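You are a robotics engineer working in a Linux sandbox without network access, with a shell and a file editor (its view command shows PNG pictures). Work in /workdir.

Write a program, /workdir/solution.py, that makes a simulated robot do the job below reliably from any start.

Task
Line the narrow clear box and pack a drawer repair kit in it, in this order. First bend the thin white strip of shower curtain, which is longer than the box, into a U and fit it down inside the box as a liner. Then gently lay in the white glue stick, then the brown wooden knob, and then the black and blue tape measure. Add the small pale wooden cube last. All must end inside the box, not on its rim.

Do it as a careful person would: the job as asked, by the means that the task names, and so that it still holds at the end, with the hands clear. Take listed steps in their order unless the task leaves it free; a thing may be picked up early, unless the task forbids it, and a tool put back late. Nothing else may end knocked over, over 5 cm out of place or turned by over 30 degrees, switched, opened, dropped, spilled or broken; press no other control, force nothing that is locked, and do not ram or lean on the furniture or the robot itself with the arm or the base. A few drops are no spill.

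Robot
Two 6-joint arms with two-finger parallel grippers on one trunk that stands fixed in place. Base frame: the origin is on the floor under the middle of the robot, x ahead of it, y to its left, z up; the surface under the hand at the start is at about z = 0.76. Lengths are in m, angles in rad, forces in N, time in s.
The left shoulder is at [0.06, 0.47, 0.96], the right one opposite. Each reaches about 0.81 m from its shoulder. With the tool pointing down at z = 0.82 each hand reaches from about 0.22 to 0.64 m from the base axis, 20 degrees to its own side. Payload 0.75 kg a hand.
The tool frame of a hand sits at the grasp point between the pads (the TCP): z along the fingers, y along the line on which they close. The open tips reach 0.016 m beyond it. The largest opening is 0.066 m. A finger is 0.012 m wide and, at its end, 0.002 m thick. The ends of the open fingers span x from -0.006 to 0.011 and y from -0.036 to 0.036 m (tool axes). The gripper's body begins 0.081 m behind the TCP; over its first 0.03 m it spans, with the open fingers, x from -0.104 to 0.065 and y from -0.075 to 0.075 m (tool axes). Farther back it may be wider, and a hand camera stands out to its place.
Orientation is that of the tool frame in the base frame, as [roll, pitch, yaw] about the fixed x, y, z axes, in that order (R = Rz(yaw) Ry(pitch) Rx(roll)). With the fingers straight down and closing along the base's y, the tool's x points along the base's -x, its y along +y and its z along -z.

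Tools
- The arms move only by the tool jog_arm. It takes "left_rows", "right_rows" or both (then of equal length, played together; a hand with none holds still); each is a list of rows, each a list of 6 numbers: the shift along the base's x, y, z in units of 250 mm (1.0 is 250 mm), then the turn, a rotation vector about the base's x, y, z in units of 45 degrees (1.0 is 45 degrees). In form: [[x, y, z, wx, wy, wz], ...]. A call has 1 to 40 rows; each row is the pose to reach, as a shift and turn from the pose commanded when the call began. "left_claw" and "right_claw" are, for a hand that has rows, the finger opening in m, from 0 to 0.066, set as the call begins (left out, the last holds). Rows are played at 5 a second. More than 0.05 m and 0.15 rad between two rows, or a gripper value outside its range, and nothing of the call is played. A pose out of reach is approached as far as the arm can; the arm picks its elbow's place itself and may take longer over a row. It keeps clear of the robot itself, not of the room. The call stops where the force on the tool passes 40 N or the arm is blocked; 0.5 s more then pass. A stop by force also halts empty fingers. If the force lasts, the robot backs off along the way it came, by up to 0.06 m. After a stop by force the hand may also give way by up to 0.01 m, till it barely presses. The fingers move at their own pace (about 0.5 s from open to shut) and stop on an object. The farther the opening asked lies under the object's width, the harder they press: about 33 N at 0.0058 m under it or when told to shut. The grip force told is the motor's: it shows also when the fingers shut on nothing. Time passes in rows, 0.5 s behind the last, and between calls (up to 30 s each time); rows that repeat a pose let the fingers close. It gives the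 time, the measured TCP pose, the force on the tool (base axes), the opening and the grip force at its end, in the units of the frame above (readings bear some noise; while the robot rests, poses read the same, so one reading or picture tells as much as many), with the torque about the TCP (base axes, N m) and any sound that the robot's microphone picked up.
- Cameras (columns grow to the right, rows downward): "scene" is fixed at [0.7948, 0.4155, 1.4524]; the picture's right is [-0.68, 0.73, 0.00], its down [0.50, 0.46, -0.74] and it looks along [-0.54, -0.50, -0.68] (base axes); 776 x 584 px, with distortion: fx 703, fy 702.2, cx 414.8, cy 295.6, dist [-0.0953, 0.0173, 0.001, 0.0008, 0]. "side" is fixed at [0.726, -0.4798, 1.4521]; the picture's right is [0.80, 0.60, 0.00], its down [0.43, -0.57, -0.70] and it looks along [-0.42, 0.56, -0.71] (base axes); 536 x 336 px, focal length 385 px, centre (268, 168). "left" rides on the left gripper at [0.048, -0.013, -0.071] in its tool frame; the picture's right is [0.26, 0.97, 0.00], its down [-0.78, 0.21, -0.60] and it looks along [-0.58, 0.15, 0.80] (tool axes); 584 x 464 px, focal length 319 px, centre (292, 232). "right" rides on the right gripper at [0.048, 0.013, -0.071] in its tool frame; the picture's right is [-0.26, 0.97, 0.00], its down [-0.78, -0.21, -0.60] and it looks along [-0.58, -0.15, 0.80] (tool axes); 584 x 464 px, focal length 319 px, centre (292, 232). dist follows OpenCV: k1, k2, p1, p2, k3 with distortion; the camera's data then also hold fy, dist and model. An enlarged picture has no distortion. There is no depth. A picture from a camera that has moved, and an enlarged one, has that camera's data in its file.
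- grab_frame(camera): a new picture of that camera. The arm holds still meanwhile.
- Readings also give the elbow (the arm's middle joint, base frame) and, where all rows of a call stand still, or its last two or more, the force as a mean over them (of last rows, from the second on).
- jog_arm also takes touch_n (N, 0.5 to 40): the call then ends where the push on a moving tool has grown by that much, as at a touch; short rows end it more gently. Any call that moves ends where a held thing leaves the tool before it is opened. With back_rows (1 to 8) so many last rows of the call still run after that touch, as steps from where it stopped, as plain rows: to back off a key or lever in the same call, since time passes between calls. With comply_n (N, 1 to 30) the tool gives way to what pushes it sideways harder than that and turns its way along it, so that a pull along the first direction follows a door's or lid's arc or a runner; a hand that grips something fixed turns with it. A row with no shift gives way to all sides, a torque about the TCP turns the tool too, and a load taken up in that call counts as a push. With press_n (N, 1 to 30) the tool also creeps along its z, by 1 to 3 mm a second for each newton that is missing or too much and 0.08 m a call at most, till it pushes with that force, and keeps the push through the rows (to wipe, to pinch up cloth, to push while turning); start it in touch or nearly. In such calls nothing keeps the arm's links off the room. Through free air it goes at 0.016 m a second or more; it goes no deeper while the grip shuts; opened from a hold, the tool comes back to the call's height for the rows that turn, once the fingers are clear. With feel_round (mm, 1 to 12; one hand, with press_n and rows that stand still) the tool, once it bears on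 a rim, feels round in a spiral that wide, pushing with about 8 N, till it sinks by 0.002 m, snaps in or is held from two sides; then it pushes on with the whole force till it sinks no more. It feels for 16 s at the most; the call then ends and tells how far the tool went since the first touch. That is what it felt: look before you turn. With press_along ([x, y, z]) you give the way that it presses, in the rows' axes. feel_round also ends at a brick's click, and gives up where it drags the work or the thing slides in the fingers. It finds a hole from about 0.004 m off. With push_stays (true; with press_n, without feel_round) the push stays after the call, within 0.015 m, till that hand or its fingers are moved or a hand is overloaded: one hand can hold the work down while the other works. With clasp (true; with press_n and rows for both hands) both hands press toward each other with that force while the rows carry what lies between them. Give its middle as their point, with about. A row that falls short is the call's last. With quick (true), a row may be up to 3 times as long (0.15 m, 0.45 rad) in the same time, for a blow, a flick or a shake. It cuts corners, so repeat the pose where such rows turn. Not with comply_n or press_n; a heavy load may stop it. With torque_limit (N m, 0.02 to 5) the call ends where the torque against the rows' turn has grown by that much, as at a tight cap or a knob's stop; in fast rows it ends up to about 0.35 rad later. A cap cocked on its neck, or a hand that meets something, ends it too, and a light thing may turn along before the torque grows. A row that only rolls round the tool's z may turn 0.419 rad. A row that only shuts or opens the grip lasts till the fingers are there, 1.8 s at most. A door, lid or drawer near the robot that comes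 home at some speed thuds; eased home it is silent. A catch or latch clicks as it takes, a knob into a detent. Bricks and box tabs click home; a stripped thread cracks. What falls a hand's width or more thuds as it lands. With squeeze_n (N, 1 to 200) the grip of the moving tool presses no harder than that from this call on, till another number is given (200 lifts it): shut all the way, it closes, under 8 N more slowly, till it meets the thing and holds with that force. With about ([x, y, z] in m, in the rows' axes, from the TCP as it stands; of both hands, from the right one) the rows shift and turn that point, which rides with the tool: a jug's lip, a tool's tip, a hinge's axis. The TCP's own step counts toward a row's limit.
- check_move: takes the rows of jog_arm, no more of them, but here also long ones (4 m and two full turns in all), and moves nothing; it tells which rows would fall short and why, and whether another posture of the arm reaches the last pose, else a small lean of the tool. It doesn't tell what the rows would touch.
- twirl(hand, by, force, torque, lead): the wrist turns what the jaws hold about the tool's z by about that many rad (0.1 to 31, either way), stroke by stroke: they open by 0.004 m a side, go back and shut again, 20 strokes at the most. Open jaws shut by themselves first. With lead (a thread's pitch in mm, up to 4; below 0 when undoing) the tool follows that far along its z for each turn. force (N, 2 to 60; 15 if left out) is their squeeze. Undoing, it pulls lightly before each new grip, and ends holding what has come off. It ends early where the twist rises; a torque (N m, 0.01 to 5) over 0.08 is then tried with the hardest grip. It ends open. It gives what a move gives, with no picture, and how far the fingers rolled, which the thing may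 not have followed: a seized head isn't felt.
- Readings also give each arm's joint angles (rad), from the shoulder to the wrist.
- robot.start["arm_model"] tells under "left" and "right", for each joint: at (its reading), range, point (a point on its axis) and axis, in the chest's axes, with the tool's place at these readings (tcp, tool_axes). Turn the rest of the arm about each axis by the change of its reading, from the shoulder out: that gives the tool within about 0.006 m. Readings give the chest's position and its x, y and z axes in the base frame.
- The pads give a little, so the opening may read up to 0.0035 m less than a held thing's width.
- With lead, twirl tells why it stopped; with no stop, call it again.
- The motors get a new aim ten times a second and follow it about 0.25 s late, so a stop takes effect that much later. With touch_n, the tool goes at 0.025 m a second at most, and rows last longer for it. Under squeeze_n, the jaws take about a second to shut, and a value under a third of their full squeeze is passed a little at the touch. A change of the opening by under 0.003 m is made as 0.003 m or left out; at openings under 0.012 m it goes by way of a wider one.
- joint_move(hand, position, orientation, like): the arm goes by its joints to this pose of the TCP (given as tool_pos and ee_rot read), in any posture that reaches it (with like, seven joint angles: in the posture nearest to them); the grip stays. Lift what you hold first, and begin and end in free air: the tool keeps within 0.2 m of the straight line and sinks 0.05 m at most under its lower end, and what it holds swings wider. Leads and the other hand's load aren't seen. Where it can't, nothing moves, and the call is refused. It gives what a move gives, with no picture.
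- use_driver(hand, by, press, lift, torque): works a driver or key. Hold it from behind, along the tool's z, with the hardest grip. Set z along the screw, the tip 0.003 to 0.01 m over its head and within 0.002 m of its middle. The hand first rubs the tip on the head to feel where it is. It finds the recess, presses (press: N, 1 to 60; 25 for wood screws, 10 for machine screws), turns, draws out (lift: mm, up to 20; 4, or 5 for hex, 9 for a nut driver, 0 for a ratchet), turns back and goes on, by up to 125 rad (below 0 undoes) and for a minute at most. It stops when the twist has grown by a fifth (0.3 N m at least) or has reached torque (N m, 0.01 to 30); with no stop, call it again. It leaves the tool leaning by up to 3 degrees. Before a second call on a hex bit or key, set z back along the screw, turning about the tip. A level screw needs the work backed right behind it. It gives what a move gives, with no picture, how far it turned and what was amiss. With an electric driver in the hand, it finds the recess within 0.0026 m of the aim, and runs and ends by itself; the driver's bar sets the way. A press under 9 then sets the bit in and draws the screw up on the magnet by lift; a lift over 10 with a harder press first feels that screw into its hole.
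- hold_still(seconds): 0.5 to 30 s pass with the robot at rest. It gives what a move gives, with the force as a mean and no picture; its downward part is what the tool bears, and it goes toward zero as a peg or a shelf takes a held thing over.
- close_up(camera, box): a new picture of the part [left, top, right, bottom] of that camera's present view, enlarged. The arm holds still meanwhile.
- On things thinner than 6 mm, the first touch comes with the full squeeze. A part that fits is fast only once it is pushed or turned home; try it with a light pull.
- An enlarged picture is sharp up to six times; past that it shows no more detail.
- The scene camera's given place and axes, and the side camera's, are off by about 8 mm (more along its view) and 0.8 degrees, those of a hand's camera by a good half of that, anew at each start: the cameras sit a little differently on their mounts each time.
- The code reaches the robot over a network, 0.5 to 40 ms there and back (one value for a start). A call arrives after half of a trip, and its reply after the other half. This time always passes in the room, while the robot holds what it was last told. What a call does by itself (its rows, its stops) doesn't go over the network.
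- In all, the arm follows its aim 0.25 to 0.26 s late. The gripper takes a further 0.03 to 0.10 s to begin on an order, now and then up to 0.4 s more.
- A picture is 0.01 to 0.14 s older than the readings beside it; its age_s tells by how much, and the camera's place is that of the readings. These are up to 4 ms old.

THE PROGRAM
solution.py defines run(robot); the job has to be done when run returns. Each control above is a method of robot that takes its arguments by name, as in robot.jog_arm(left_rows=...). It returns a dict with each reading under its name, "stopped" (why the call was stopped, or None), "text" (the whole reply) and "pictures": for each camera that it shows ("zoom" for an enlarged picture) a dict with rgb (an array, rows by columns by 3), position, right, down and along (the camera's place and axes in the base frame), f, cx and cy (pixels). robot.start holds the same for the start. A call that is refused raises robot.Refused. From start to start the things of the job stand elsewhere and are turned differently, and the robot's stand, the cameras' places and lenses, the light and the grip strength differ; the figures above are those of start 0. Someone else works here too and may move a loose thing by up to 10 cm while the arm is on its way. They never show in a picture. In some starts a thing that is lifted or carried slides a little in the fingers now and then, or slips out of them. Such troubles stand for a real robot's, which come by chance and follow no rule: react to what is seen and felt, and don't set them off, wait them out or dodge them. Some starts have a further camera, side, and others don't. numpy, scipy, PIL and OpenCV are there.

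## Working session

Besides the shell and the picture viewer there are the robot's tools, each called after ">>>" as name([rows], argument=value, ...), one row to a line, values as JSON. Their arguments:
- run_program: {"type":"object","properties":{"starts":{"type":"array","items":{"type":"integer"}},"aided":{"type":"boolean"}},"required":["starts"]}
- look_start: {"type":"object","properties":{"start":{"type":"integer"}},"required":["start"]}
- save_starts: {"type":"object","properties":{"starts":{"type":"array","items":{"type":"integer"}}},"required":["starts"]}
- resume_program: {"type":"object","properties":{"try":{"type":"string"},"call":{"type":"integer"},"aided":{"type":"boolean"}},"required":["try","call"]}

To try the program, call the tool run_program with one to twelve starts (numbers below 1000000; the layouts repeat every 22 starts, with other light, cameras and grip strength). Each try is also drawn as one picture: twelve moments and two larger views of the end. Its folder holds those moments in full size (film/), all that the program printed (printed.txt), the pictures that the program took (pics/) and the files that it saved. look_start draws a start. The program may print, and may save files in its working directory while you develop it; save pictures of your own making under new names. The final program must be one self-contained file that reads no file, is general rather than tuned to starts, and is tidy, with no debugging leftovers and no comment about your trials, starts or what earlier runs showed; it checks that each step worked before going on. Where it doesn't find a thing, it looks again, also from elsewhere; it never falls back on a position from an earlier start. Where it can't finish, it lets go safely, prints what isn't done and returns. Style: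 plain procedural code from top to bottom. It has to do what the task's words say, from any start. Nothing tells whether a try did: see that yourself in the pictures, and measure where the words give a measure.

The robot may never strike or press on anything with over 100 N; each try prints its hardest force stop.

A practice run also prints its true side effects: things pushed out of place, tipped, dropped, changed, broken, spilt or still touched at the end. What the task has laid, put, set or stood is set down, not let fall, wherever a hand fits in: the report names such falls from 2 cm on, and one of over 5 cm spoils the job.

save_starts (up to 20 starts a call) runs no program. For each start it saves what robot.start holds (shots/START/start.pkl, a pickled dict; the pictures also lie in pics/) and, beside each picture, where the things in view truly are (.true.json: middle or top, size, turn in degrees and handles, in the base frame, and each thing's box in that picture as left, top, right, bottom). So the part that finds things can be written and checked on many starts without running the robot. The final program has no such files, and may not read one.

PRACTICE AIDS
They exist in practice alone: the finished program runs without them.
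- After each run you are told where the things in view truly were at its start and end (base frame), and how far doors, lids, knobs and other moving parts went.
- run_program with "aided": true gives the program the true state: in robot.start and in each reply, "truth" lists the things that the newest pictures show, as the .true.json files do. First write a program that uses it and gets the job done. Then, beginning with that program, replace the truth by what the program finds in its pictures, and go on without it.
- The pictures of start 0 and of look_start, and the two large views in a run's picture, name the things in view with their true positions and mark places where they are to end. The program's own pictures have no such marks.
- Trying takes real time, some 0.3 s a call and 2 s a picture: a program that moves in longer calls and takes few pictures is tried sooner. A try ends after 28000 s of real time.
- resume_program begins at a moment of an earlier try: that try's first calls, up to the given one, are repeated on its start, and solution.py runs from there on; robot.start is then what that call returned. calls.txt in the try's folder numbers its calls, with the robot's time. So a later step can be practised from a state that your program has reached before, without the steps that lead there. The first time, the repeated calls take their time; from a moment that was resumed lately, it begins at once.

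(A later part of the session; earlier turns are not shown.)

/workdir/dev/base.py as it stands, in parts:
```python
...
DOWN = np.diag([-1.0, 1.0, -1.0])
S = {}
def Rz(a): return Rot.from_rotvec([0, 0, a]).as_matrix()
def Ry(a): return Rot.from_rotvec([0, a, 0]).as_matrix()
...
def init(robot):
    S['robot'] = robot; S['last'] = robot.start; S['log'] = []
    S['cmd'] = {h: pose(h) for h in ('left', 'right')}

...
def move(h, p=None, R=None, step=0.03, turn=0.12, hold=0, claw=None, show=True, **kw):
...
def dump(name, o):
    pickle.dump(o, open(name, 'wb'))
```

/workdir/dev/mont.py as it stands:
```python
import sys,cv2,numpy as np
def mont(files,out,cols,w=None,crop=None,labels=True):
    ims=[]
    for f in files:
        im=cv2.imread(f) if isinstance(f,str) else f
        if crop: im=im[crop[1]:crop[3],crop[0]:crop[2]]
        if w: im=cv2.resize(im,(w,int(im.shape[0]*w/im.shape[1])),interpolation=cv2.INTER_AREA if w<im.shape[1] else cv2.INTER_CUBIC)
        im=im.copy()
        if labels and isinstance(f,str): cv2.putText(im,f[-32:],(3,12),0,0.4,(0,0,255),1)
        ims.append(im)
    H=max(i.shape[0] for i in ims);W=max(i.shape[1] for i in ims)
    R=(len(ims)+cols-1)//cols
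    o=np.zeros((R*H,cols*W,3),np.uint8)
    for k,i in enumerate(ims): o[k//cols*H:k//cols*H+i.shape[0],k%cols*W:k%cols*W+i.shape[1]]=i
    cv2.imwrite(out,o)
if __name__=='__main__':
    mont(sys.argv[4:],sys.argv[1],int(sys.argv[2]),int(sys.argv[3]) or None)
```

>>> run_program(starts=[0], aided=true)

```text
start 0: the program ran to its end; ended at 22 s after 25 calls; force stops 0; side effects: curtain scrap is still touched; picture: runs/004_start0/film.png
truly, at the start (base frame, m): shower curtain scrap middle [0.37, -0.2, 0.761], its own corners [[0.264, -0.178, 0.76], [0.268, -0.238, 0.76], [0.476, -0.222, 0.76], [0.472, -0.162, 0.76]], 100% lying open; ring box top [0.4, 0.0, 0.764], turned -90.0 degrees; glue stick middle [0.28, 0.0, 0.774], turned 0.0 degrees; old wooden knob middle [0.42, 0.259, 0.773], turned -31.0 degrees; tape measure middle [0.333, 0.239, 0.793], turned -162.0 degrees; wooden block middle [0.459, -0.262, 0.772], turned -40.0 degrees; ring box middle [0.4, 0.0, 0.79], turned -90.0 degrees; trial board middle [0.28, 0.0, 0.764], turned -90.0 degrees; gem cluster middle [0.524, -0.178, 0.763], turned -15.0 degrees; gem cluster middle [0.552, -0.116, 0.763], turned -70.0 degrees; clear gem middle [0.528, 0.063, 0.767], turned -137.0 degrees; clear gem middle [0.549, 0.047, 0.767], turned -8.0 degrees; gem cluster middle [0.537, -0.337, 0.763], turned 40.0 degrees; clear gem middle [0.536, 0.088, 0.767], turned 155.0 degrees; white dish middle [0.555, 0.075, 0.773], turned -90.0 degrees; clear gem middle [0.557, 0.071, 0.767], turned -133.0 degrees
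truly, at the end (base frame, m): shower curtain scrap middle [0.415, -0.201, 0.892], its own corners [[0.402, -0.174, 0.8], [0.409, -0.233, 0.802], [0.439, -0.231, 0.915], [0.442, -0.171, 0.913]], 18% lying open; ring box top [0.4, 0.0, 0.764], turned -90.0 degrees; glue stick middle [0.28, 0.0, 0.774], turned 0.0 degrees; old wooden knob middle [0.42, 0.259, 0.773], turned -31.0 degrees; tape measure middle [0.333, 0.239, 0.793], turned -162.0 degrees; wooden block middle [0.459, -0.262, 0.772], turned -40.0 degrees; ring box middle [0.4, 0.0, 0.79], turned -90.0 degrees; gem cluster middle [0.524, -0.178, 0.763], turned -15.0 degrees; gem cluster middle [0.552, -0.116, 0.763], turned -70.0 degrees; gem cluster middle [0.537, -0.337, 0.763], turned 40.0 degrees; gem cluster middle [0.562, -0.395, 0.763], turned -82.0 degrees; trial board middle [0.28, 0.0, 0.764], turned -90.0 degrees; clear gem middle [0.549, 0.047, 0.767], turned -8.0 degrees; clear gem middle [0.528, 0.063, 0.767], turned -137.0 degrees; clear gem middle [0.557, 0.071, 0.767], turned -133.0 degrees; white dish middle [0.555, 0.075, 0.773], turned -90.0 degrees
 0.3] deg [ 0.4  0.7 -0. ] F [11.7, -9.6, 6.6] gap 0.0661 0.0 t 1.6 None []
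right cmd [ 0.42  -0.196  0.85 ] err mm [-1.5  1.1  7.3] deg [ 0.6  1.1 -0.3] F [2.8, 2.5, 6.0] gap 0.035 0.1 t 4.9 None []
right cmd [ 0.42  -0.196  0.82 ] err mm [-0.5  1.1  7.8] deg [ 0.6  1.1 -0.2] F [3.4, 2.5, 6.0] gap 0.035 0.1 t 6.8 None []
right cmd [ 0.42  -0.196  0.8  ] err mm [0.4 1.  7.2] deg [ 0.6  1.1 -0.2] F [3.2, 3.4, 4.6] gap 0.035 0.0 t 8.2 None []
right cmd [ 0.42  -0.196  0.79 ] err mm [-0.4  0.1  7.1] deg [ 0.4  1.  -0.2] F [0.8, 0.8, 5.5] gap 0.035 0.1 t 9.3 None []
right cmd [ 0.42  -0.196  0.78 ] err mm [-0.7 -0.3  6.9] deg [ 0.4  1.  -0.2] F [3.3, 2.9, 5.7] gap 0.035 0.0 t 10.4 None []
right cmd [ 0.42  -0.196  0.775] err mm [-1.2 -0.7  6.7] deg [ 0.4  1.  -0.2] F [1.7, 2.5, 4.8] gap 0.035 0.0 t 11.4 None []
right cmd [ 0.42  -0.196  0.77 ] err mm [-0.7 -0.5  8.1] deg [ 0.6  0.9 -0.2] F [1.7, 1.9, 8.4] gap 0.035 0.2 t 12.3 None []
right cmd [ 0.42  -0.196  0.765] err mm [ 0.3  0.4 12.9] deg [ 0.8  0.7 -0.3] F [-2.4, -1.9, 12.2] gap 0.0347 0.1 t 13.2 None []
right cmd [ 0.42  -0.196  0.76 ] err mm [ 1.6  0.9 17.5] deg [ 1.   0.3 -0.3] F [-8.0, -5.0, 17.5] gap 0.0347 0.1 t 14.2 None []
right cmd [ 0.42  -0.196  0.755] err mm [ 3.6  2.6 22.5] deg [ 1.4 -0.2 -0.3] F [-7.4, -5.4, 22.1] gap 0.0343 0.0 t 15.1 None []
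right cmd [ 0.42  -0.196  0.755] err mm [ 5.2  2.8 22.1] deg [ 1.5 -0.3  0.2] F [-10.5, -8.4, 20.2] gap 0.0014 33.0 t 16.7 None []
right cmd [ 0.42  -0.196  0.83 ] err mm [ -7.9  -6.1 -14. ] deg [-1.1  3.4  0.2] F [-2.1, -1.5, -8.5] gap 0.0014 33.2 t 18.9 None []
right cmd [ 0.42  -0.196  0.88 ] err mm [ -5.5  -4.4 -14.1] deg [-1.   3.5  0.3] F [-2.4, -0.5, -8.9] gap 0.0014 33.0 t 20.1 None []
{'name': 'shower curtain scrap', 'centre': [0.392, -0.207, 0.803], 'corners': [[0.434, -0.233, 0.815], [0.437, -0.173, 0.813], [0.316, -0.192, 0.76], [0.328, -0.25, 0.76]], 'top_z': 0.859, 'own_corners': [[0.316, -0.192, 0.76], [0.328, -0.25, 0.76], [0.434, -0.233, 0.815], [0.437, -0.173, 0.813]], 'lies_open': 0.58}
right cmd [ 0.42  -0.196  0.98 ] err mm [ -1.8  -1.4 -15.4] deg [-1.1  3.4  0.2] F [-0.2, -1.4, -9.1] gap 0.0014 33.5 t 21.7 None []
{'name': 'shower curtain scrap', 'centre': [0.415, -0.201, 0.892], 'corners': [[0.439, -0.231, 0.915], [0.442, -0.171, 0.913], [0.402, -0.172, 0.87], [0.409, -0.233, 0.802]], 'top_z': 0.958, 'own_corners': [[0.402, -0.174, 0.8], [0.409, -0.233, 0.802], [0.439, -0.231, 0.915], [0.442, -0.171, 0.913]], 'lies_open': 0.19}
```

```bash
cd /workdir; R=runs/004_start0/pics; ls $R/*.png | tail -n +5; python3 dev/mont.py /tmp/m.png 4 500 $(ls $R/*.png | tail -n +5)
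```

```text
runs/004_start0/pics/014_right.png
runs/004_start0/pics/015_zoom.png
runs/004_start0/pics/017_right.png
runs/004_start0/pics/018_zoom.png
runs/004_start0/pics/021_right.png
runs/004_start0/pics/022_zoom.png
runs/004_start0/pics/024_zoom.png
runs/004_start0/pics/026_right.png
runs/004_start0/pics/027_zoom.png
runs/004_start0/pics/028_scene.png
```

View /tmp/m.png

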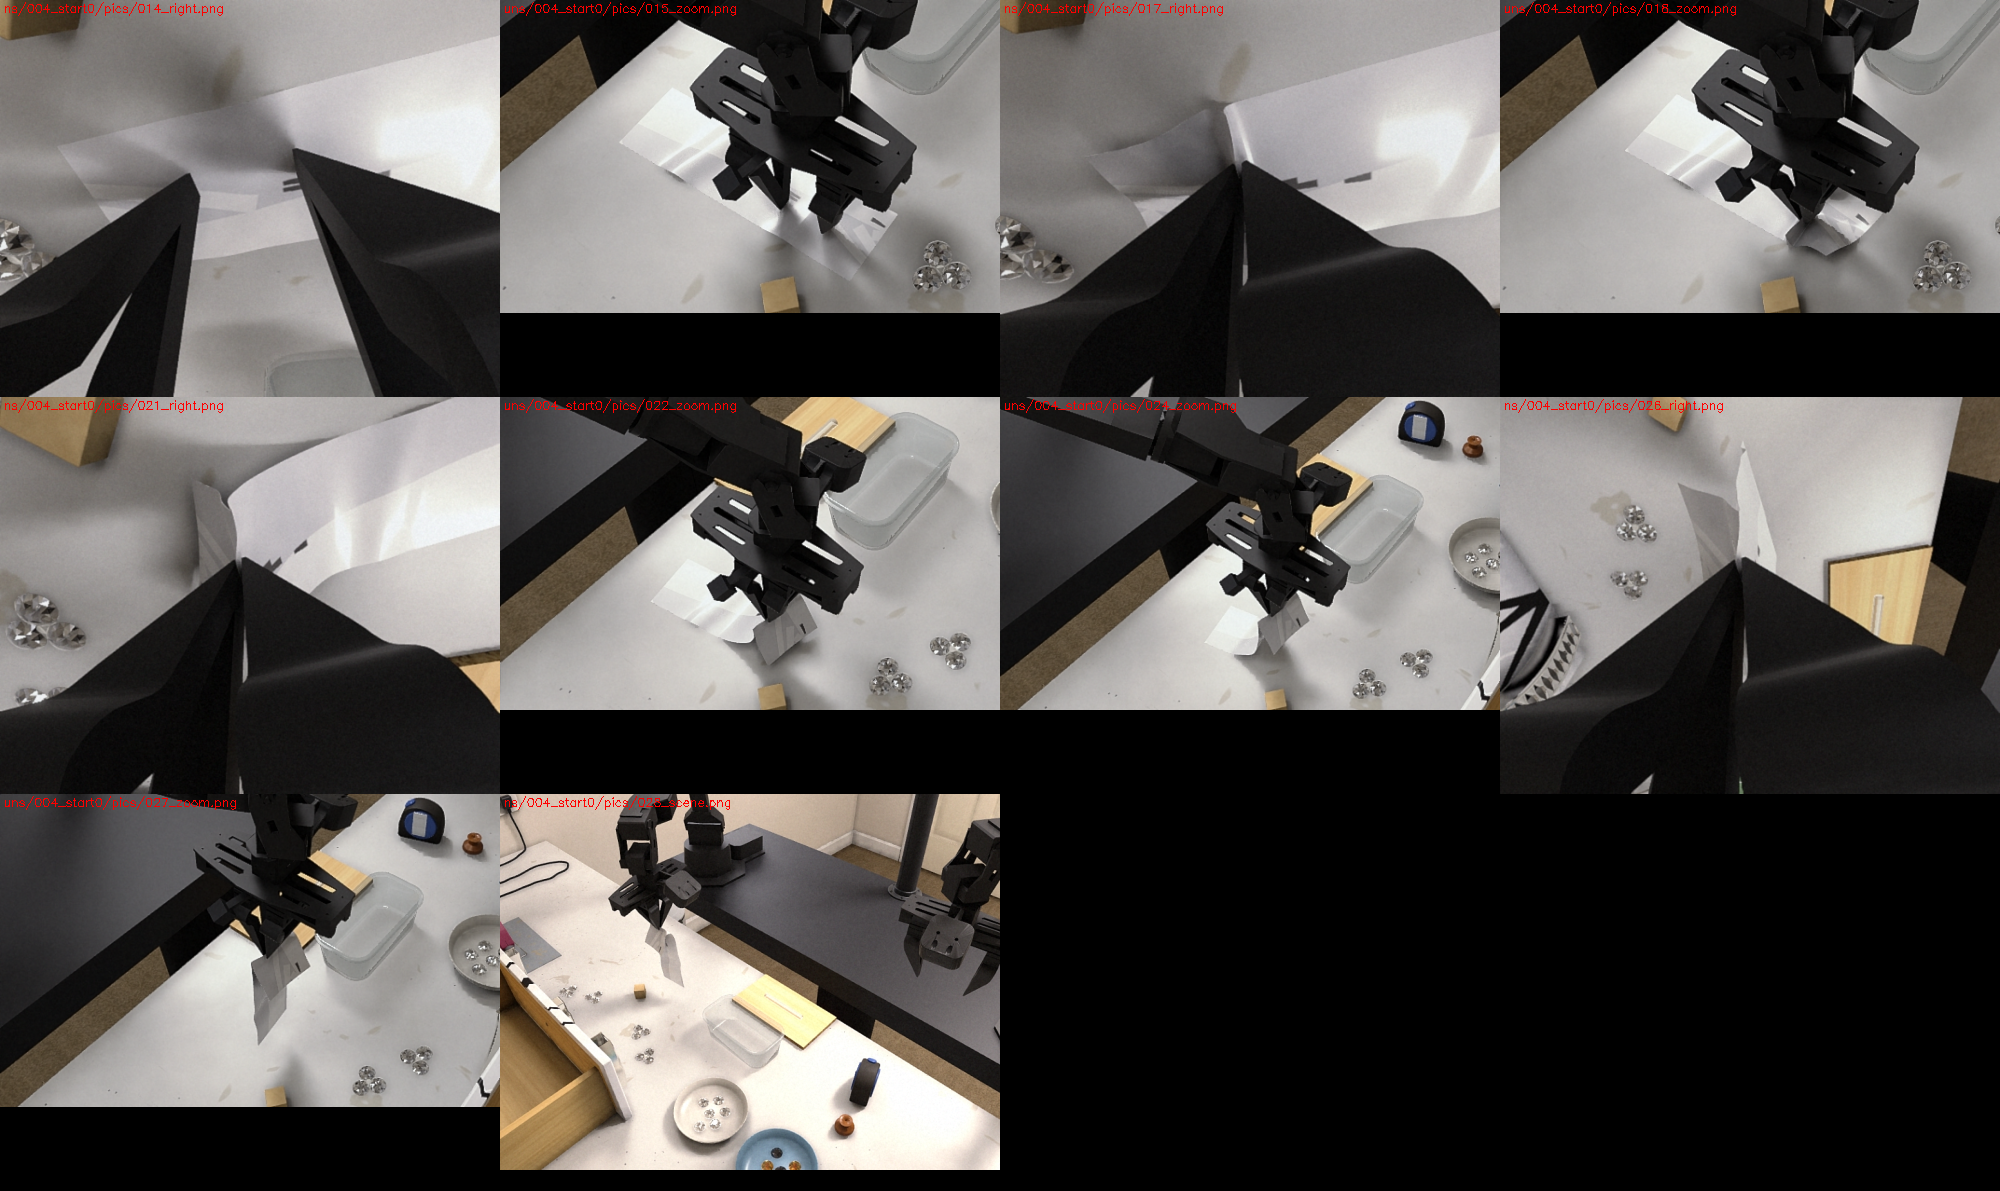

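```bash
cd /workdir; cat > dev/e3.py <<'E'
def run(robot):
    init(robot)
    out = []
    def shot(h):
        r = robot.grab_frame(camera=h)
        out.append(dict(h=h, pic=r['pictures'][h], truth=r['truth'], st={k: v for k, v in S['last'].items() if k not in ('pictures', 'truth')}))
    for h, sg in (('right', -1), ('left', 1)):
        o = 'left' if h == 'right' else 'right'
        move(o, [0.25, -sg * 0.38, 1.05], DOWN, show=False)
        for (x, y, z, yaw, pitch) in [(0.33, 0.15, 1.0, 0, 0), (0.33, 0.15, 0.92, 0, 0), (0.33, 0.0, 0.92, 0, 0), (0.4, 0.0, 0.92, 0, 0), (0.33, 0.0, 0.92, 0, 0),
                               (0.33, 0.0, 1.0, 0, 0.4), (0.4, 0.1, 1.0, 0, 0.4), (0.4, 0.25, 0.92, 0, 0), (0.28, 0.25, 0.92, 0, 0), (0.35, 0.2, 0.92, 0.8, 0), (0.4, 0.1, 0.92, 1.57, 0), (0.4, 0.1, 0.92, -0.8, 0), (0.4, 0.0, 0.92, -1.57, 0), (0.4, 0.0, 0.92, 0, 0)]:
            move(h, [x, sg * y, z], Rz(-sg * yaw) @ Ry(pitch) @ DOWN, step=0.04, turn=0.14, hold=2)
            shot(h)
    dump('cal.pkl', (robot.start, out))
E
cat dev/base.py dev/e3.py > solution.py
```

```text
(no output)
```

>>> run_program(starts=[0,1,2], aided=true)

```text
start 0: the program ran to its end; ended at 62 s after 58 calls; force stops 0; side effects: none; picture: runs/005_start0/film.png
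truly, at the start (base frame, m): shower curtain scrap middle [0.37, -0.2, 0.761], its own corners [[0.264, -0.178, 0.76], [0.268, -0.238, 0.76], [0.476, -0.222, 0.76], [0.472, -0.162, 0.76]], 100% lying open; ring box top [0.4, 0.0, 0.764], turned -90.0 degrees; glue stick middle [0.28, 0.0, 0.774], turned 0.0 degrees; old wooden knob middle [0.42, 0.259, 0.773], turned -31.0 degrees; tape measure middle [0.333, 0.239, 0.793], turned -162.0 degrees; wooden block middle [0.459, -0.262, 0.772], turned -40.0 degrees; ring box middle [0.4, 0.0, 0.79], turned -90.0 degrees; trial board middle [0.28, 0.0, 0.764], turned -90.0 degrees; gem cluster middle [0.524, -0.178, 0.763], turned -15.0 degrees; gem cluster middle [0.552, -0.116, 0.763], turned -70.0 degrees; clear gem middle [0.528, 0.063, 0.767], turned -137.0 degrees; clear gem middle [0.549, 0.047, 0.767], turned -8.0 degrees; gem cluster middle [0.537, -0.337, 0.763], turned 40.0 degrees; clear gem middle [0.536, 0.088, 0.767], turned 155.0 degrees; white dish middle [0.555, 0.075, 0.773], turned -90.0 degrees; clear gem middle [0.557, 0.071, 0.767], turned -133.0 degrees
truly, at the end (base frame, m): shower curtain scrap middle [0.37, -0.2, 0.761], its own corners [[0.264, -0.178, 0.76], [0.268, -0.238, 0.76], [0.476, -0.222, 0.76], [0.472, -0.162, 0.76]], 100% lying open; ring box top [0.4, 0.0, 0.764], turned -90.0 degrees; glue stick middle [0.28, 0.0, 0.774], turned 0.0 degrees; old wooden knob middle [0.42, 0.259, 0.773], turned -31.0 degrees; tape measure middle [0.333, 0.239, 0.793], turned -162.0 degrees; wooden block middle [0.459, -0.262, 0.772], turned -40.0 degrees; ring box middle [0.4, 0.0, 0.79], turned -90.0 degrees; trial board middle [0.28, 0.0, 0.764], turned -90.0 degrees; clear gem middle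 [0.528, 0.063, 0.767], turned -137.0 degrees; clear gem middle [0.549, 0.047, 0.767], turned -8.0 degrees; clear gem middle [0.536, 0.088, 0.767], turned 155.0 degrees; white dish middle [0.555, 0.075, 0.773], turned -90.0 degrees; clear gem middle [0.557, 0.071, 0.767], turned -133.0 degrees; clear gem middle [0.564, 0.093, 0.767], turned -67.0 degrees; clear gem middle [0.585, 0.077, 0.767], turned -128.0 degrees; gem cluster middle [0.552, -0.116, 0.763], turned -70.0 degrees
28 -0.25  0.92] err mm [ -0.8  -2.2 -22.1] deg [-0.2 -6.1  0.2] F [9.9, 9.5, -1.7] gap 0.0661 0.0 t 15.8 None []
right cmd [ 0.35 -0.2   0.92] err mm [ -4.3  -3.9 -20.6] deg [ 5.2 -4.1 -0.2] F [-10.6, -8.4, -2.1] gap 0.0661 0.1 t 18.0 None []
right cmd [ 0.4  -0.1   0.92] err mm [ -2.1  -5.9 -22.1] deg [ 6.5  1.4 -0.2] F [-14.2, -13.0, -2.4] gap 0.0661 0.0 t 20.2 None []
right cmd [ 0.4  -0.1   0.92] err mm [ -2.8  -3.4 -22.9] deg [-5.5 -5.3  0.1] F [-2.6, -4.1, 1.1] gap 0.0661 0.1 t 24.6 None []
right cmd [ 0.4  -0.    0.92] err mm [ -1.4 -13.1 -27.1] deg [-8.5 -0.5  3.6] F [-9.2, -14.7, -0.4] gap 0.0661 0.0 t 26.3 None []
right cmd [ 0.4  -0.    0.92] err mm [ -5.3 -12.9 -45.5] deg [-1.1 -5.7  3.3] F [17.8, 26.7, -0.1] gap 0.0661 0.1 t 29.7 None []
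left cmd [0.33 0.15 1.  ] err mm [-3.2  3.5  2.6] deg [-0.3 -0.3  0. ] F [-10.5, 14.6, -6.6] gap 0.0661 0.0 t 35.6 None []
left cmd [0.33 0.15 0.92] err mm [-2.7  0.   6.2] deg [-0.7 -0.6  0. ] F [3.4, -2.1, 7.5] gap 0.0661 0.0 t 37.0 None []
left cmd [0.33 0.   0.92] err mm [-1.7  2.7 -1.6] deg [-0.  -0.3  0. ] F [-13.6, 24.0, -4.6] gap 0.0661 0.0 t 38.8 None []
left cmd [0.4  0.   0.92] err mm [-3.2  1.8 -2. ] deg [ 0.1 -0.2  0.1] F [-21.1, 27.9, -6.5] gap 0.0661 0.1 t 40.1 None []
left cmd [0.33 0.   0.92] err mm [ -3.6   5.3 -21.3] deg [ 1.8  0.8 -0. ] F [15.7, -28.1, -0.3] gap 0.0661 0.1 t 41.5 None []
left cmd [0.33 0.   1.  ] err mm [ -3.5   1.9 -24. ] deg [ 0.2 -6.7  0. ] F [2.2, -1.3, 1.9] gap 0.0661 0.1 t 42.8 None []
left cmd [0.4 0.1 1. ] err mm [ -3.2   2.3 -39.7] deg [ 1.3 -4.6 -0. ] F [26.1, -24.7, 5.3] gap 0.0661 0.1 t 44.6 None []
left cmd [0.4  0.25 0.92] err mm [ -4.9   2.1 -28.2] deg [ 0.2 -4.8 -0.2] F [13.9, -10.9, -1.4] gap 0.0661 0.1 t 46.6 None []
left cmd [0.28 0.25 0.92] err mm [ -3.2   0.8 -21.2] deg [ 0.3 -5.6 -0.1] F [9.9, -10.9, -1.7] gap 0.0661 0.1 t 48.2 None []
left cmd [0.35 0.2  0.92] err mm [ -5.4   3.8 -19.1] deg [-4.9 -3.6 -0. ] F [-11.5, 10.1, -2.0] gap 0.0661 0.1 t 50.4 None []
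left cmd [0.4  0.1  0.92] err mm [ -2.5   5.6 -22.6] deg [-6.2  1.3  0.2] F [-14.9, 14.9, -1.4] gap 0.0661 0.0 t 52.5 None []
left cmd [0.4  0.1  0.92] err mm [ -2.8   4.9 -20.6] deg [ 5.  -5.   0.1] F [-13.2, 17.3, -2.7] gap 0.0661 0.0 t 56.9 None []
left cmd [0.4  0.   0.92] err mm [ -0.4  10.2 -19.5] deg [ 7.1 -0.9 -3.1] F [-6.7, 11.1, 0.9] gap 0.0661 0.1 t 58.7 None []
left cmd [0.4  0.   0.92] err mm [ -5.   11.1 -44.9] deg [ 1.5 -5.1 -2.8] F [10.4, -16.8, -3.9] gap 0.0661 0.1 t 62.1 None []

start 1: the program ran to its end; ended at 62 s after 58 calls; force stops 0; side effects: none; picture: runs/005_start1/film.png
truly, at the start (base frame, m): shower curtain scrap middle [0.37, -0.2, 0.761], its own corners [[0.264, -0.178, 0.76], [0.268, -0.238, 0.76], [0.476, -0.222, 0.76], [0.472, -0.162, 0.76]], 100% lying open; ring box top [0.4, 0.0, 0.764], turned -90.0 degrees; glue stick middle [0.28, 0.0, 0.774], turned 0.0 degrees; old wooden knob middle [0.28, 0.208, 0.773], turned 29.0 degrees; tape measure middle [0.42, 0.253, 0.793], turned -13.0 degrees; wooden block middle [0.287, -0.392, 0.772], turned 116.0 degrees; ring box middle [0.4, 0.0, 0.79], turned -90.0 degrees; trial board middle [0.28, 0.0, 0.764], turned -90.0 degrees; clear gem middle [0.528, 0.063, 0.767], turned -137.0 degrees; clear gem middle [0.536, 0.088, 0.767], turned 154.0 degrees; gem cluster middle [0.524, -0.178, 0.763], turned -15.0 degrees; clear gem middle [0.549, 0.047, 0.767], turned -8.0 degrees; white dish middle [0.555, 0.075, 0.773], turned -90.0 degrees; gem cluster middle [0.552, -0.116, 0.763], turned -70.0 degrees; clear gem middle [0.557, 0.071, 0.767], turned -133.0 degrees; black gem middle [0.532, 0.205, 0.767], turned 67.0 degrees
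truly, at the end (base frame, m): shower curtain scrap middle [0.37, -0.2, 0.761], its own corners [[0.264, -0.178, 0.76], [0.268, -0.238, 0.76], [0.476, -0.222, 0.76], [0.472, -0.162, 0.76]], 100% lying open; ring box top [0.4, 0.0, 0.764], turned -90.0 degrees; glue stick middle [0.28, 0.0, 0.774], turned 0.0 degrees; old wooden knob middle [0.28, 0.208, 0.773], turned 29.0 degrees; tape measure middle [0.42, 0.253, 0.793], turned -13.0 degrees; wooden block middle [0.287, -0.392, 0.772], turned 116.0 degrees; ring box middle [0.4, 0.0, 0.79], turned -90.0 degrees; trial board middle [0.28, 0.0, 0.764], turned -90.0 degrees; clear gem middle [0.528, 0.063, 0.767], turned -137.0 degrees; clear gem middle [0.549, 0.047, 0.767], turned -8.0 degrees; clear gem middle [0.536, 0.088, 0.767], turned 154.0 degrees; white dish middle [0.555, 0.075, 0.773], turned -90.0 degrees; clear gem middle [0.557, 0.071, 0.767], turned -133.0 degrees; clear gem middle [0.564, 0.093, 0.767], turned -67.0 degrees; clear gem middle [0.585, 0.077, 0.767], turned -128.0 degrees; gem cluster middle [0.552, -0.116, 0.763], turned -70.0 degrees
d [ 0.28 -0.25  0.92] err mm [ -0.8  -4.4 -24.8] deg [-0.2 -6.3  0.3] F [9.7, 9.5, -1.2] gap 0.0659 0.1 t 16.5 None []
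right cmd [ 0.35 -0.2   0.92] err mm [ -4.9  -3.9 -20. ] deg [ 5.8 -4.1 -0. ] F [-8.7, -6.7, 1.2] gap 0.0659 0.0 t 18.7 None []
right cmd [ 0.4  -0.1   0.92] err mm [ -3.4  -5.  -22.4] deg [ 6.9  1.5 -0.3] F [-13.5, -13.7, -2.3] gap 0.0659 0.1 t 20.9 None []
right cmd [ 0.4  -0.1   0.92] err mm [ -2.8  -4.5 -22. ] deg [-5.2 -5.4  0.4] F [-12.0, -16.6, -2.9] gap 0.0659 0.1 t 25.2 None []
right cmd [ 0.4  -0.    0.92] err mm [ -2.  -13.3 -26.4] deg [-8.8 -0.6  3.9] F [-6.4, -9.1, 1.5] gap 0.0659 0.1 t 27.0 None []
right cmd [ 0.4  -0.    0.92] err mm [ -5.3 -13.4 -44.5] deg [-1.3 -5.8  3.9] F [12.1, 17.6, -2.1] gap 0.0659 0.0 t 30.4 None []
left cmd [0.33 0.15 1.  ] err mm [-2.4  4.4  2.9] deg [-0.5 -0.1 -0. ] F [-9.3, 14.7, -6.8] gap 0.0659 0.0 t 36.3 None []
left cmd [0.33 0.15 0.92] err mm [-1.   2.6  7.4] deg [-0.9 -0.4  0.1] F [1.4, -1.9, 7.0] gap 0.0659 0.0 t 37.6 None []
left cmd [0.33 0.   0.92] err mm [-2.4  4.1  1.2] deg [-0.2 -0.1 -0. ] F [-11.9, 22.9, -4.1] gap 0.0659 0.1 t 39.4 None []
left cmd [0.4  0.   0.92] err mm [-3.5  2.   0.2] deg [-0.2 -0.   0.2] F [-19.4, 26.9, -5.1] gap 0.0659 0.1 t 40.7 None []
left cmd [0.33 0.   0.92] err mm [ -1.3   3.7 -16.7] deg [ 1.4  0.9 -0. ] F [14.4, -26.2, 1.3] gap 0.0659 0.1 t 42.1 None []
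left cmd [0.33 0.   1.  ] err mm [ -1.8   1.4 -19.5] deg [-0.5 -7.3  0.1] F [-4.2, 6.0, 0.2] gap 0.0659 0.1 t 43.3 None []
left cmd [0.4 0.1 1. ] err mm [ -1.6  -0.5 -37.1] deg [ 1.1 -5.3  0.2] F [19.7, -18.5, 3.5] gap 0.0659 0.1 t 45.0 None []
left cmd [0.4  0.25 0.92] err mm [ -4.    1.7 -27.3] deg [-0.2 -5.4  0.2] F [12.5, -10.2, -2.4] gap 0.0659 0.0 t 47.0 None []
left cmd [0.28 0.25 0.92] err mm [ -1.7   3.6 -20.8] deg [ 0.1 -6.1  0. ] F [11.1, -9.5, -0.9] gap 0.0659 0.2 t 48.6 None []
left cmd [0.35 0.2  0.92] err mm [ -4.8   3.6 -19.7] deg [-5.3 -3.9 -0.1] F [-10.4, 9.6, -2.5] gap 0.0659 0.0 t 50.8 None []
left cmd [0.4  0.1  0.92] err mm [ -2.3   4.6 -21.6] deg [-6.5  1.5  0.4] F [-13.1, 14.0, -3.2] gap 0.0659 0.1 t 52.9 None []
left cmd [0.4  0.1  0.92] err mm [ -3.2   4.3 -20.1] deg [ 5.2 -5.3 -0. ] F [-12.4, 15.3, -1.7] gap 0.0659 0.1 t 57.3 None []
left cmd [0.4  0.   0.92] err mm [ -1.4  10.6 -22.1] deg [ 7.9 -0.8 -3.3] F [-4.6, 7.8, 0.7] gap 0.0659 0.1 t 59.0 None []
left cmd [0.4  0.   0.92] err mm [ -5.   11.8 -42.9] deg [ 1.1 -5.7 -3.2] F [18.2, -27.2, 0.2] gap 0.0659 0.1 t 62.4 None []

start 2: the program ran to its end; ended at 62 s after 58 calls; force stops 0; side effects: none; picture: runs/005_start2/film.png
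truly, at the start (base frame, m): shower curtain scrap middle [0.37, -0.2, 0.761], its own corners [[0.264, -0.178, 0.76], [0.268, -0.238, 0.76], [0.476, -0.222, 0.76], [0.472, -0.162, 0.76]], 100% lying open; ring box top [0.407, 0.002, 0.764], turned -97.0 degrees; glue stick middle [0.28, 0.0, 0.774], turned 0.0 degrees; old wooden knob middle [0.307, 0.18, 0.773], turned 177.0 degrees; tape measure middle [0.407, 0.311, 0.793], turned 20.0 degrees; wooden block middle [0.342, -0.266, 0.772], turned 161.0 degrees; ring box middle [0.407, 0.002, 0.79], turned -97.0 degrees; trial board middle [0.28, 0.0, 0.764], turned -90.0 degrees; gem cluster middle [0.524, -0.178, 0.763], turned -15.0 degrees; gem cluster middle [0.552, -0.116, 0.763], turned -70.0 degrees; clear gem middle [0.528, 0.063, 0.767], turned -137.0 degrees; clear gem middle [0.536, 0.088, 0.767], turned 155.0 degrees; black gem middle [0.532, 0.205, 0.767], turned 67.0 degrees; white dish middle [0.555, 0.075, 0.773], turned -90.0 degrees; clear gem middle [0.549, 0.047, 0.767], turned -8.0 degrees; clear gem middle [0.557, 0.071, 0.767], turned -133.0 degrees
truly, at the end (base frame, m): shower curtain scrap middle [0.37, -0.2, 0.761], its own corners [[0.264, -0.178, 0.76], [0.268, -0.238, 0.76], [0.476, -0.222, 0.76], [0.472, -0.162, 0.76]], 100% lying open; ring box top [0.407, 0.002, 0.764], turned -97.0 degrees; glue stick middle [0.28, 0.0, 0.774], turned 0.0 degrees; old wooden knob middle [0.307, 0.18, 0.773], turned 177.0 degrees; tape measure middle [0.407, 0.311, 0.793], turned 20.0 degrees; wooden block middle [0.342, -0.266, 0.772], turned 161.0 degrees; ring box middle [0.407, 0.002, 0.79], turned -97.0 degrees; trial board middle [0.28, 0.0, 0.764], turned -90.0 degrees; clear gem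 middle [0.528, 0.063, 0.767], turned -137.0 degrees; clear gem middle [0.549, 0.047, 0.767], turned -8.0 degrees; clear gem middle [0.536, 0.088, 0.767], turned 155.0 degrees; white dish middle [0.555, 0.075, 0.773], turned -90.0 degrees; clear gem middle [0.557, 0.071, 0.767], turned -133.0 degrees; clear gem middle [0.564, 0.093, 0.767], turned -67.0 degrees; clear gem middle [0.585, 0.077, 0.767], turned -128.0 degrees; gem cluster middle [0.552, -0.116, 0.763], turned -70.0 degrees
.1 t 14.5 None []
right cmd [ 0.28 -0.25  0.92] err mm [ -2.9  -3.  -23.3] deg [-0.  -6.8  0. ] F [10.1, 8.3, -1.4] gap 0.066 0.1 t 16.0 None []
right cmd [ 0.35 -0.2   0.92] err mm [ -5.7  -4.2 -20.9] deg [ 6.  -4.2  0.2] F [-9.8, -7.5, -1.7] gap 0.066 0.0 t 18.2 None []
right cmd [ 0.4  -0.1   0.92] err mm [ -1.6  -3.7 -23.7] deg [ 7.4  1.7 -0.1] F [-9.6, -9.5, 0.3] gap 0.066 0.1 t 20.3 None []
right cmd [ 0.4  -0.1   0.92] err mm [ -1.3  -3.8 -23.2] deg [-5.7 -5.7  0.1] F [-3.7, -6.3, 0.5] gap 0.066 0.1 t 24.7 None []
right cmd [ 0.4  -0.    0.92] err mm [ -0.5 -14.9 -23.8] deg [-9.  -0.8  5.1] F [-7.0, -12.1, -0.8] gap 0.066 0.1 t 26.4 None []
right cmd [ 0.4  -0.    0.92] err mm [ -4.3 -13.8 -43.9] deg [-0.9 -6.5  5.2] F [15.7, 23.4, -1.7] gap 0.066 0.0 t 29.8 None []
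left cmd [0.33 0.15 1.  ] err mm [0.7 4.  5.2] deg [-0.4 -0.2 -0.1] F [-10.4, 13.1, -7.1] gap 0.066 0.1 t 35.6 None []
left cmd [0.33 0.15 0.92] err mm [0.7 4.5 9.8] deg [-0.7 -0.5 -0.1] F [2.6, -2.9, 6.6] gap 0.066 0.1 t 37.0 None []
left cmd [0.33 0.   0.92] err mm [1.9 6.3 0.9] deg [-0.2 -0.3 -0.2] F [-12.5, 23.4, -4.4] gap 0.066 0.0 t 38.7 None []
left cmd [0.4  0.   0.92] err mm [ 0.2  2.3 -0.5] deg [-0.1 -0.3  0. ] F [-20.0, 26.5, -6.8] gap 0.066 0.1 t 40.0 None []
left cmd [0.33 0.   0.92] err mm [  2.2   4.  -17.3] deg [ 1.5  0.7 -0.2] F [15.0, -25.4, 2.1] gap 0.066 0.0 t 41.4 None []
left cmd [0.33 0.   1.  ] err mm [  0.9   2.2 -25.2] deg [-0.3 -7.8 -0.1] F [-12.1, 15.6, -4.1] gap 0.066 0.0 t 42.6 None []
left cmd [0.4 0.1 1. ] err mm [ -3.1   1.4 -39.9] deg [ 1.1 -6.1  0.2] F [23.3, -21.9, 4.9] gap 0.066 0.0 t 44.4 None []
left cmd [0.4  0.25 0.92] err mm [ -5.7   3.7 -32.7] deg [ 0.3 -6.3 -0.2] F [13.7, -7.9, -2.0] gap 0.066 0.2 t 46.3 None []
left cmd [0.28 0.25 0.92] err mm [ -1.8   5.5 -26.7] deg [ 0.3 -7.  -0.1] F [10.2, -10.0, -0.5] gap 0.066 0.1 t 47.9 None []
left cmd [0.35 0.2  0.92] err mm [ -3.7   5.7 -21.1] deg [-6.  -4.2 -0. ] F [-10.0, 9.7, -1.7] gap 0.066 0.0 t 50.0 None []
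left cmd [0.4  0.1  0.92] err mm [ -2.    4.9 -23.6] deg [-7.4  1.3  0.2] F [-13.3, 13.7, -2.5] gap 0.066 0.0 t 52.1 None []
left cmd [0.4  0.1  0.92] err mm [ -2.2   4.  -23.7] deg [ 5.6 -5.8 -0.4] F [-11.0, 13.2, -1.2] gap 0.066 0.1 t 56.5 None []
left cmd [0.4  0.   0.92] err mm [ -1.5  14.  -26.7] deg [ 9.  -0.7 -4. ] F [-7.2, 9.0, 0.4] gap 0.066 0.1 t 58.3 None []
left cmd [0.4  0.   0.92] err mm [ -3.3  15.2 -44.8] deg [ 1.3 -6.2 -3.9] F [17.2, -25.0, -0.2] gap 0.066 0.1 t 61.6 None []
```

```bash
cd /workdir; head -9 runs/005_start0/printed.txt; python3 -c "
import pickle
st,out=pickle.load(open('runs/005_start0/cal.pkl','rb'))
for o in out[:14]:
    s=o['st']; print(s['right_joint angles'], s['right_tool_pos'],s['right_ee_rot'], s['text'][s['text'].find('right_elbow'):].replace('\n',' | ')[38:-100])
"
```

```text
right cmd [ 0.33 -0.15  1.  ] err mm [ 1.6  0.6 -7.4] deg [-0.8  0.7 -0. ] F [13.5, 15.0, 4.3] gap 0.0661 0.0 t 3.3 None []
right cmd [ 0.33 -0.15  0.92] err mm [ 0.6 -0.5  8.4] deg [ 0.8 -0.7 -0. ] F [2.5, 1.2, 6.3] gap 0.0661 0.1 t 4.7 None []
right cmd [ 0.33 -0.    0.92] err mm [ 1.5 -1.9 -0.5] deg [ 0.1 -0.4  0.1] F [-13.5, -23.3, -3.8] gap 0.0661 0.0 t 6.4 None []
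right cmd [ 0.4  -0.    0.92] err mm [-1.1  0.  -0.8] deg [ 0.1 -0.3  0. ] F [-20.0, -26.9, -5.0] gap 0.0661 0.1 t 7.8 None []
right cmd [ 0.33 -0.    0.92] err mm [ -1.8  -3.8 -19.7] deg [-1.6  0.6 -0. ] F [15.3, 26.1, 0.4] gap 0.0661 0.0 t 9.2 None []
right cmd [ 0.33 -0.    1.  ] err mm [ -2.2  -1.9 -24.8] deg [-0.3 -7.1 -0.3] F [-8.1, -10.6, -1.2] gap 0.0661 0.0 t 10.4 None []
right cmd [ 0.4 -0.1  1. ] err mm [ -0.5  -0.6 -39.4] deg [-1.1 -5.4 -0.2] F [20.5, 19.8, 2.2] gap 0.0661 0.0 t 12.3 None []
right cmd [ 0.4  -0.25  0.92] err mm [ -3.4  -0.3 -30.2] deg [-0.2 -5.2 -0.2] F [13.3, 10.9, -1.5] gap 0.0661 0.1 t 14.3 None []
right cmd [ 0.28 -0.25  0.92] err mm [ -0.8  -2.2 -22.1] deg [-0.2 -6.1  0.2] F [9.9, 9.5, -1.7] gap 0.0661 0.0 t 15.8 None []
[0.867, 0.234, 0.0, 1.491, 0.002, 1.436, 0.866] [0.3316, -0.1494, 0.9926] [-3.128, -0.012, -3.142] | right joints allow a turn about the tool's z of: [2.094, -3.84] | chest
[0.869, 0.26, 0.0, 1.674, 0.0, 1.19, 0.867] [0.3306, -0.1505, 0.9284] [3.128, 0.012, -3.142] | right joints allow a turn about the tool's z of: [2.094, -3.84] | chest
[1.047, 0.714, 0.0, 0.951, -0.003, 1.471, 1.044] [0.3315, -0.0019, 0.9195] [3.14, 0.007, -3.14]  right joints allow a turn about the tool's z of: [1.92, -4.014] | chest
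[0.948, 0.969, 0.0, 0.473, -0.003, 1.695, 0.946] [0.3989, 0.0, 0.9192] [3.14, 0.005, -3.141] | right joints allow a turn about the tool's z of: [2.094, -4.014] | chest
[1.051, 0.742, 0.0, 0.967, -0.003, 1.464, 1.049] [0.3282, -0.0038, 0.9003] [-3.114, -0.01, 3.141]  | right joints allow a turn about the tool's z of: [1.92, -4.014] | chest
[0.969, 0.99, 0.0, 0.267, 0.251, 2.035, 1.07] [0.3278, -0.0019, 0.9752] [-3.137, -0.276, 3.135] | right hand out of reach, approached as far as the arm can: row 3 (row 3: the arm is stretched; short by 0.025 m and 0.122 rad) | right joints allow a turn about the tool's z of: [1.92, -4.014] | chest
[0.75, 0.744, 0.0, 0.791, 0.201, 1.84, 0.789] [0.3995, -0.1006, 0.9606] [-3.121, -0.305, 3.131] | right joints allow a turn about the tool's z of: [2.269, -3.84] | chest
[0.606, 0.232, 0.0, 1.861, -0.066, 0.977, 0.642] [0.3966, -0.2503, 0.8898] [-3.138, 0.091, 3.138]  | right joints allow a turn about the tool's z of: [2.269, -3.665] | chest
[0.834, -0.049, 0.0, 2.206, -0.101, 0.918, 0.89] [0.2792, -0.2522, 0.8979] [-3.138, 0.106, -3.138]  right joints allow a turn about the tool's z of: [2.094, -3.84] | chest
[0.74, 0.162, 0.0, 1.929, 0.023, 0.939, -0.07] [0.3457, -0.2039, 0.8994] [3.129, 0.115, -2.346]  right joints allow a turn about the tool's z of: [3.142, -2.967] | chest
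[0.784, 0.515, 0.0, 1.379, 0.106, 1.189, -0.82] [0.3979, -0.1059, 0.8979] [3.116, 0.113, -1.576]  | right joints allow a turn about the tool's z of: [3.84, -2.094] | chest
[0.88, 0.572, 0.0, 1.285, -0.136, 1.302, 1.714] [0.3972, -0.1034, 0.8971] [-3.14, 0.133, 2.344]  right joints allow a turn about the tool's z of: [1.222, -4.712] | chest
[0.967, 1.108, 0.0, 0.293, -0.098, 1.85, 2.452] [0.3986, -0.0131, 0.8929] [3.138, 0.148, 1.634]  | right hand out of reach, approached as far as the arm can: row 6 (row 6: the arm is stretched; short by 0.009 m and 0.052 rad) | right joints allow a turn about the tool's z of: [0.524, -5.411] | chest
[0.97, 0.829, 0.0, 0.892, -0.093, 1.379, 0.927] [0.3947, -0.0129, 0.8745] [-3.119, 0.098, -3.082] | right joints allow a turn about the tool's z of: [2.094, -3.84] | chest
```

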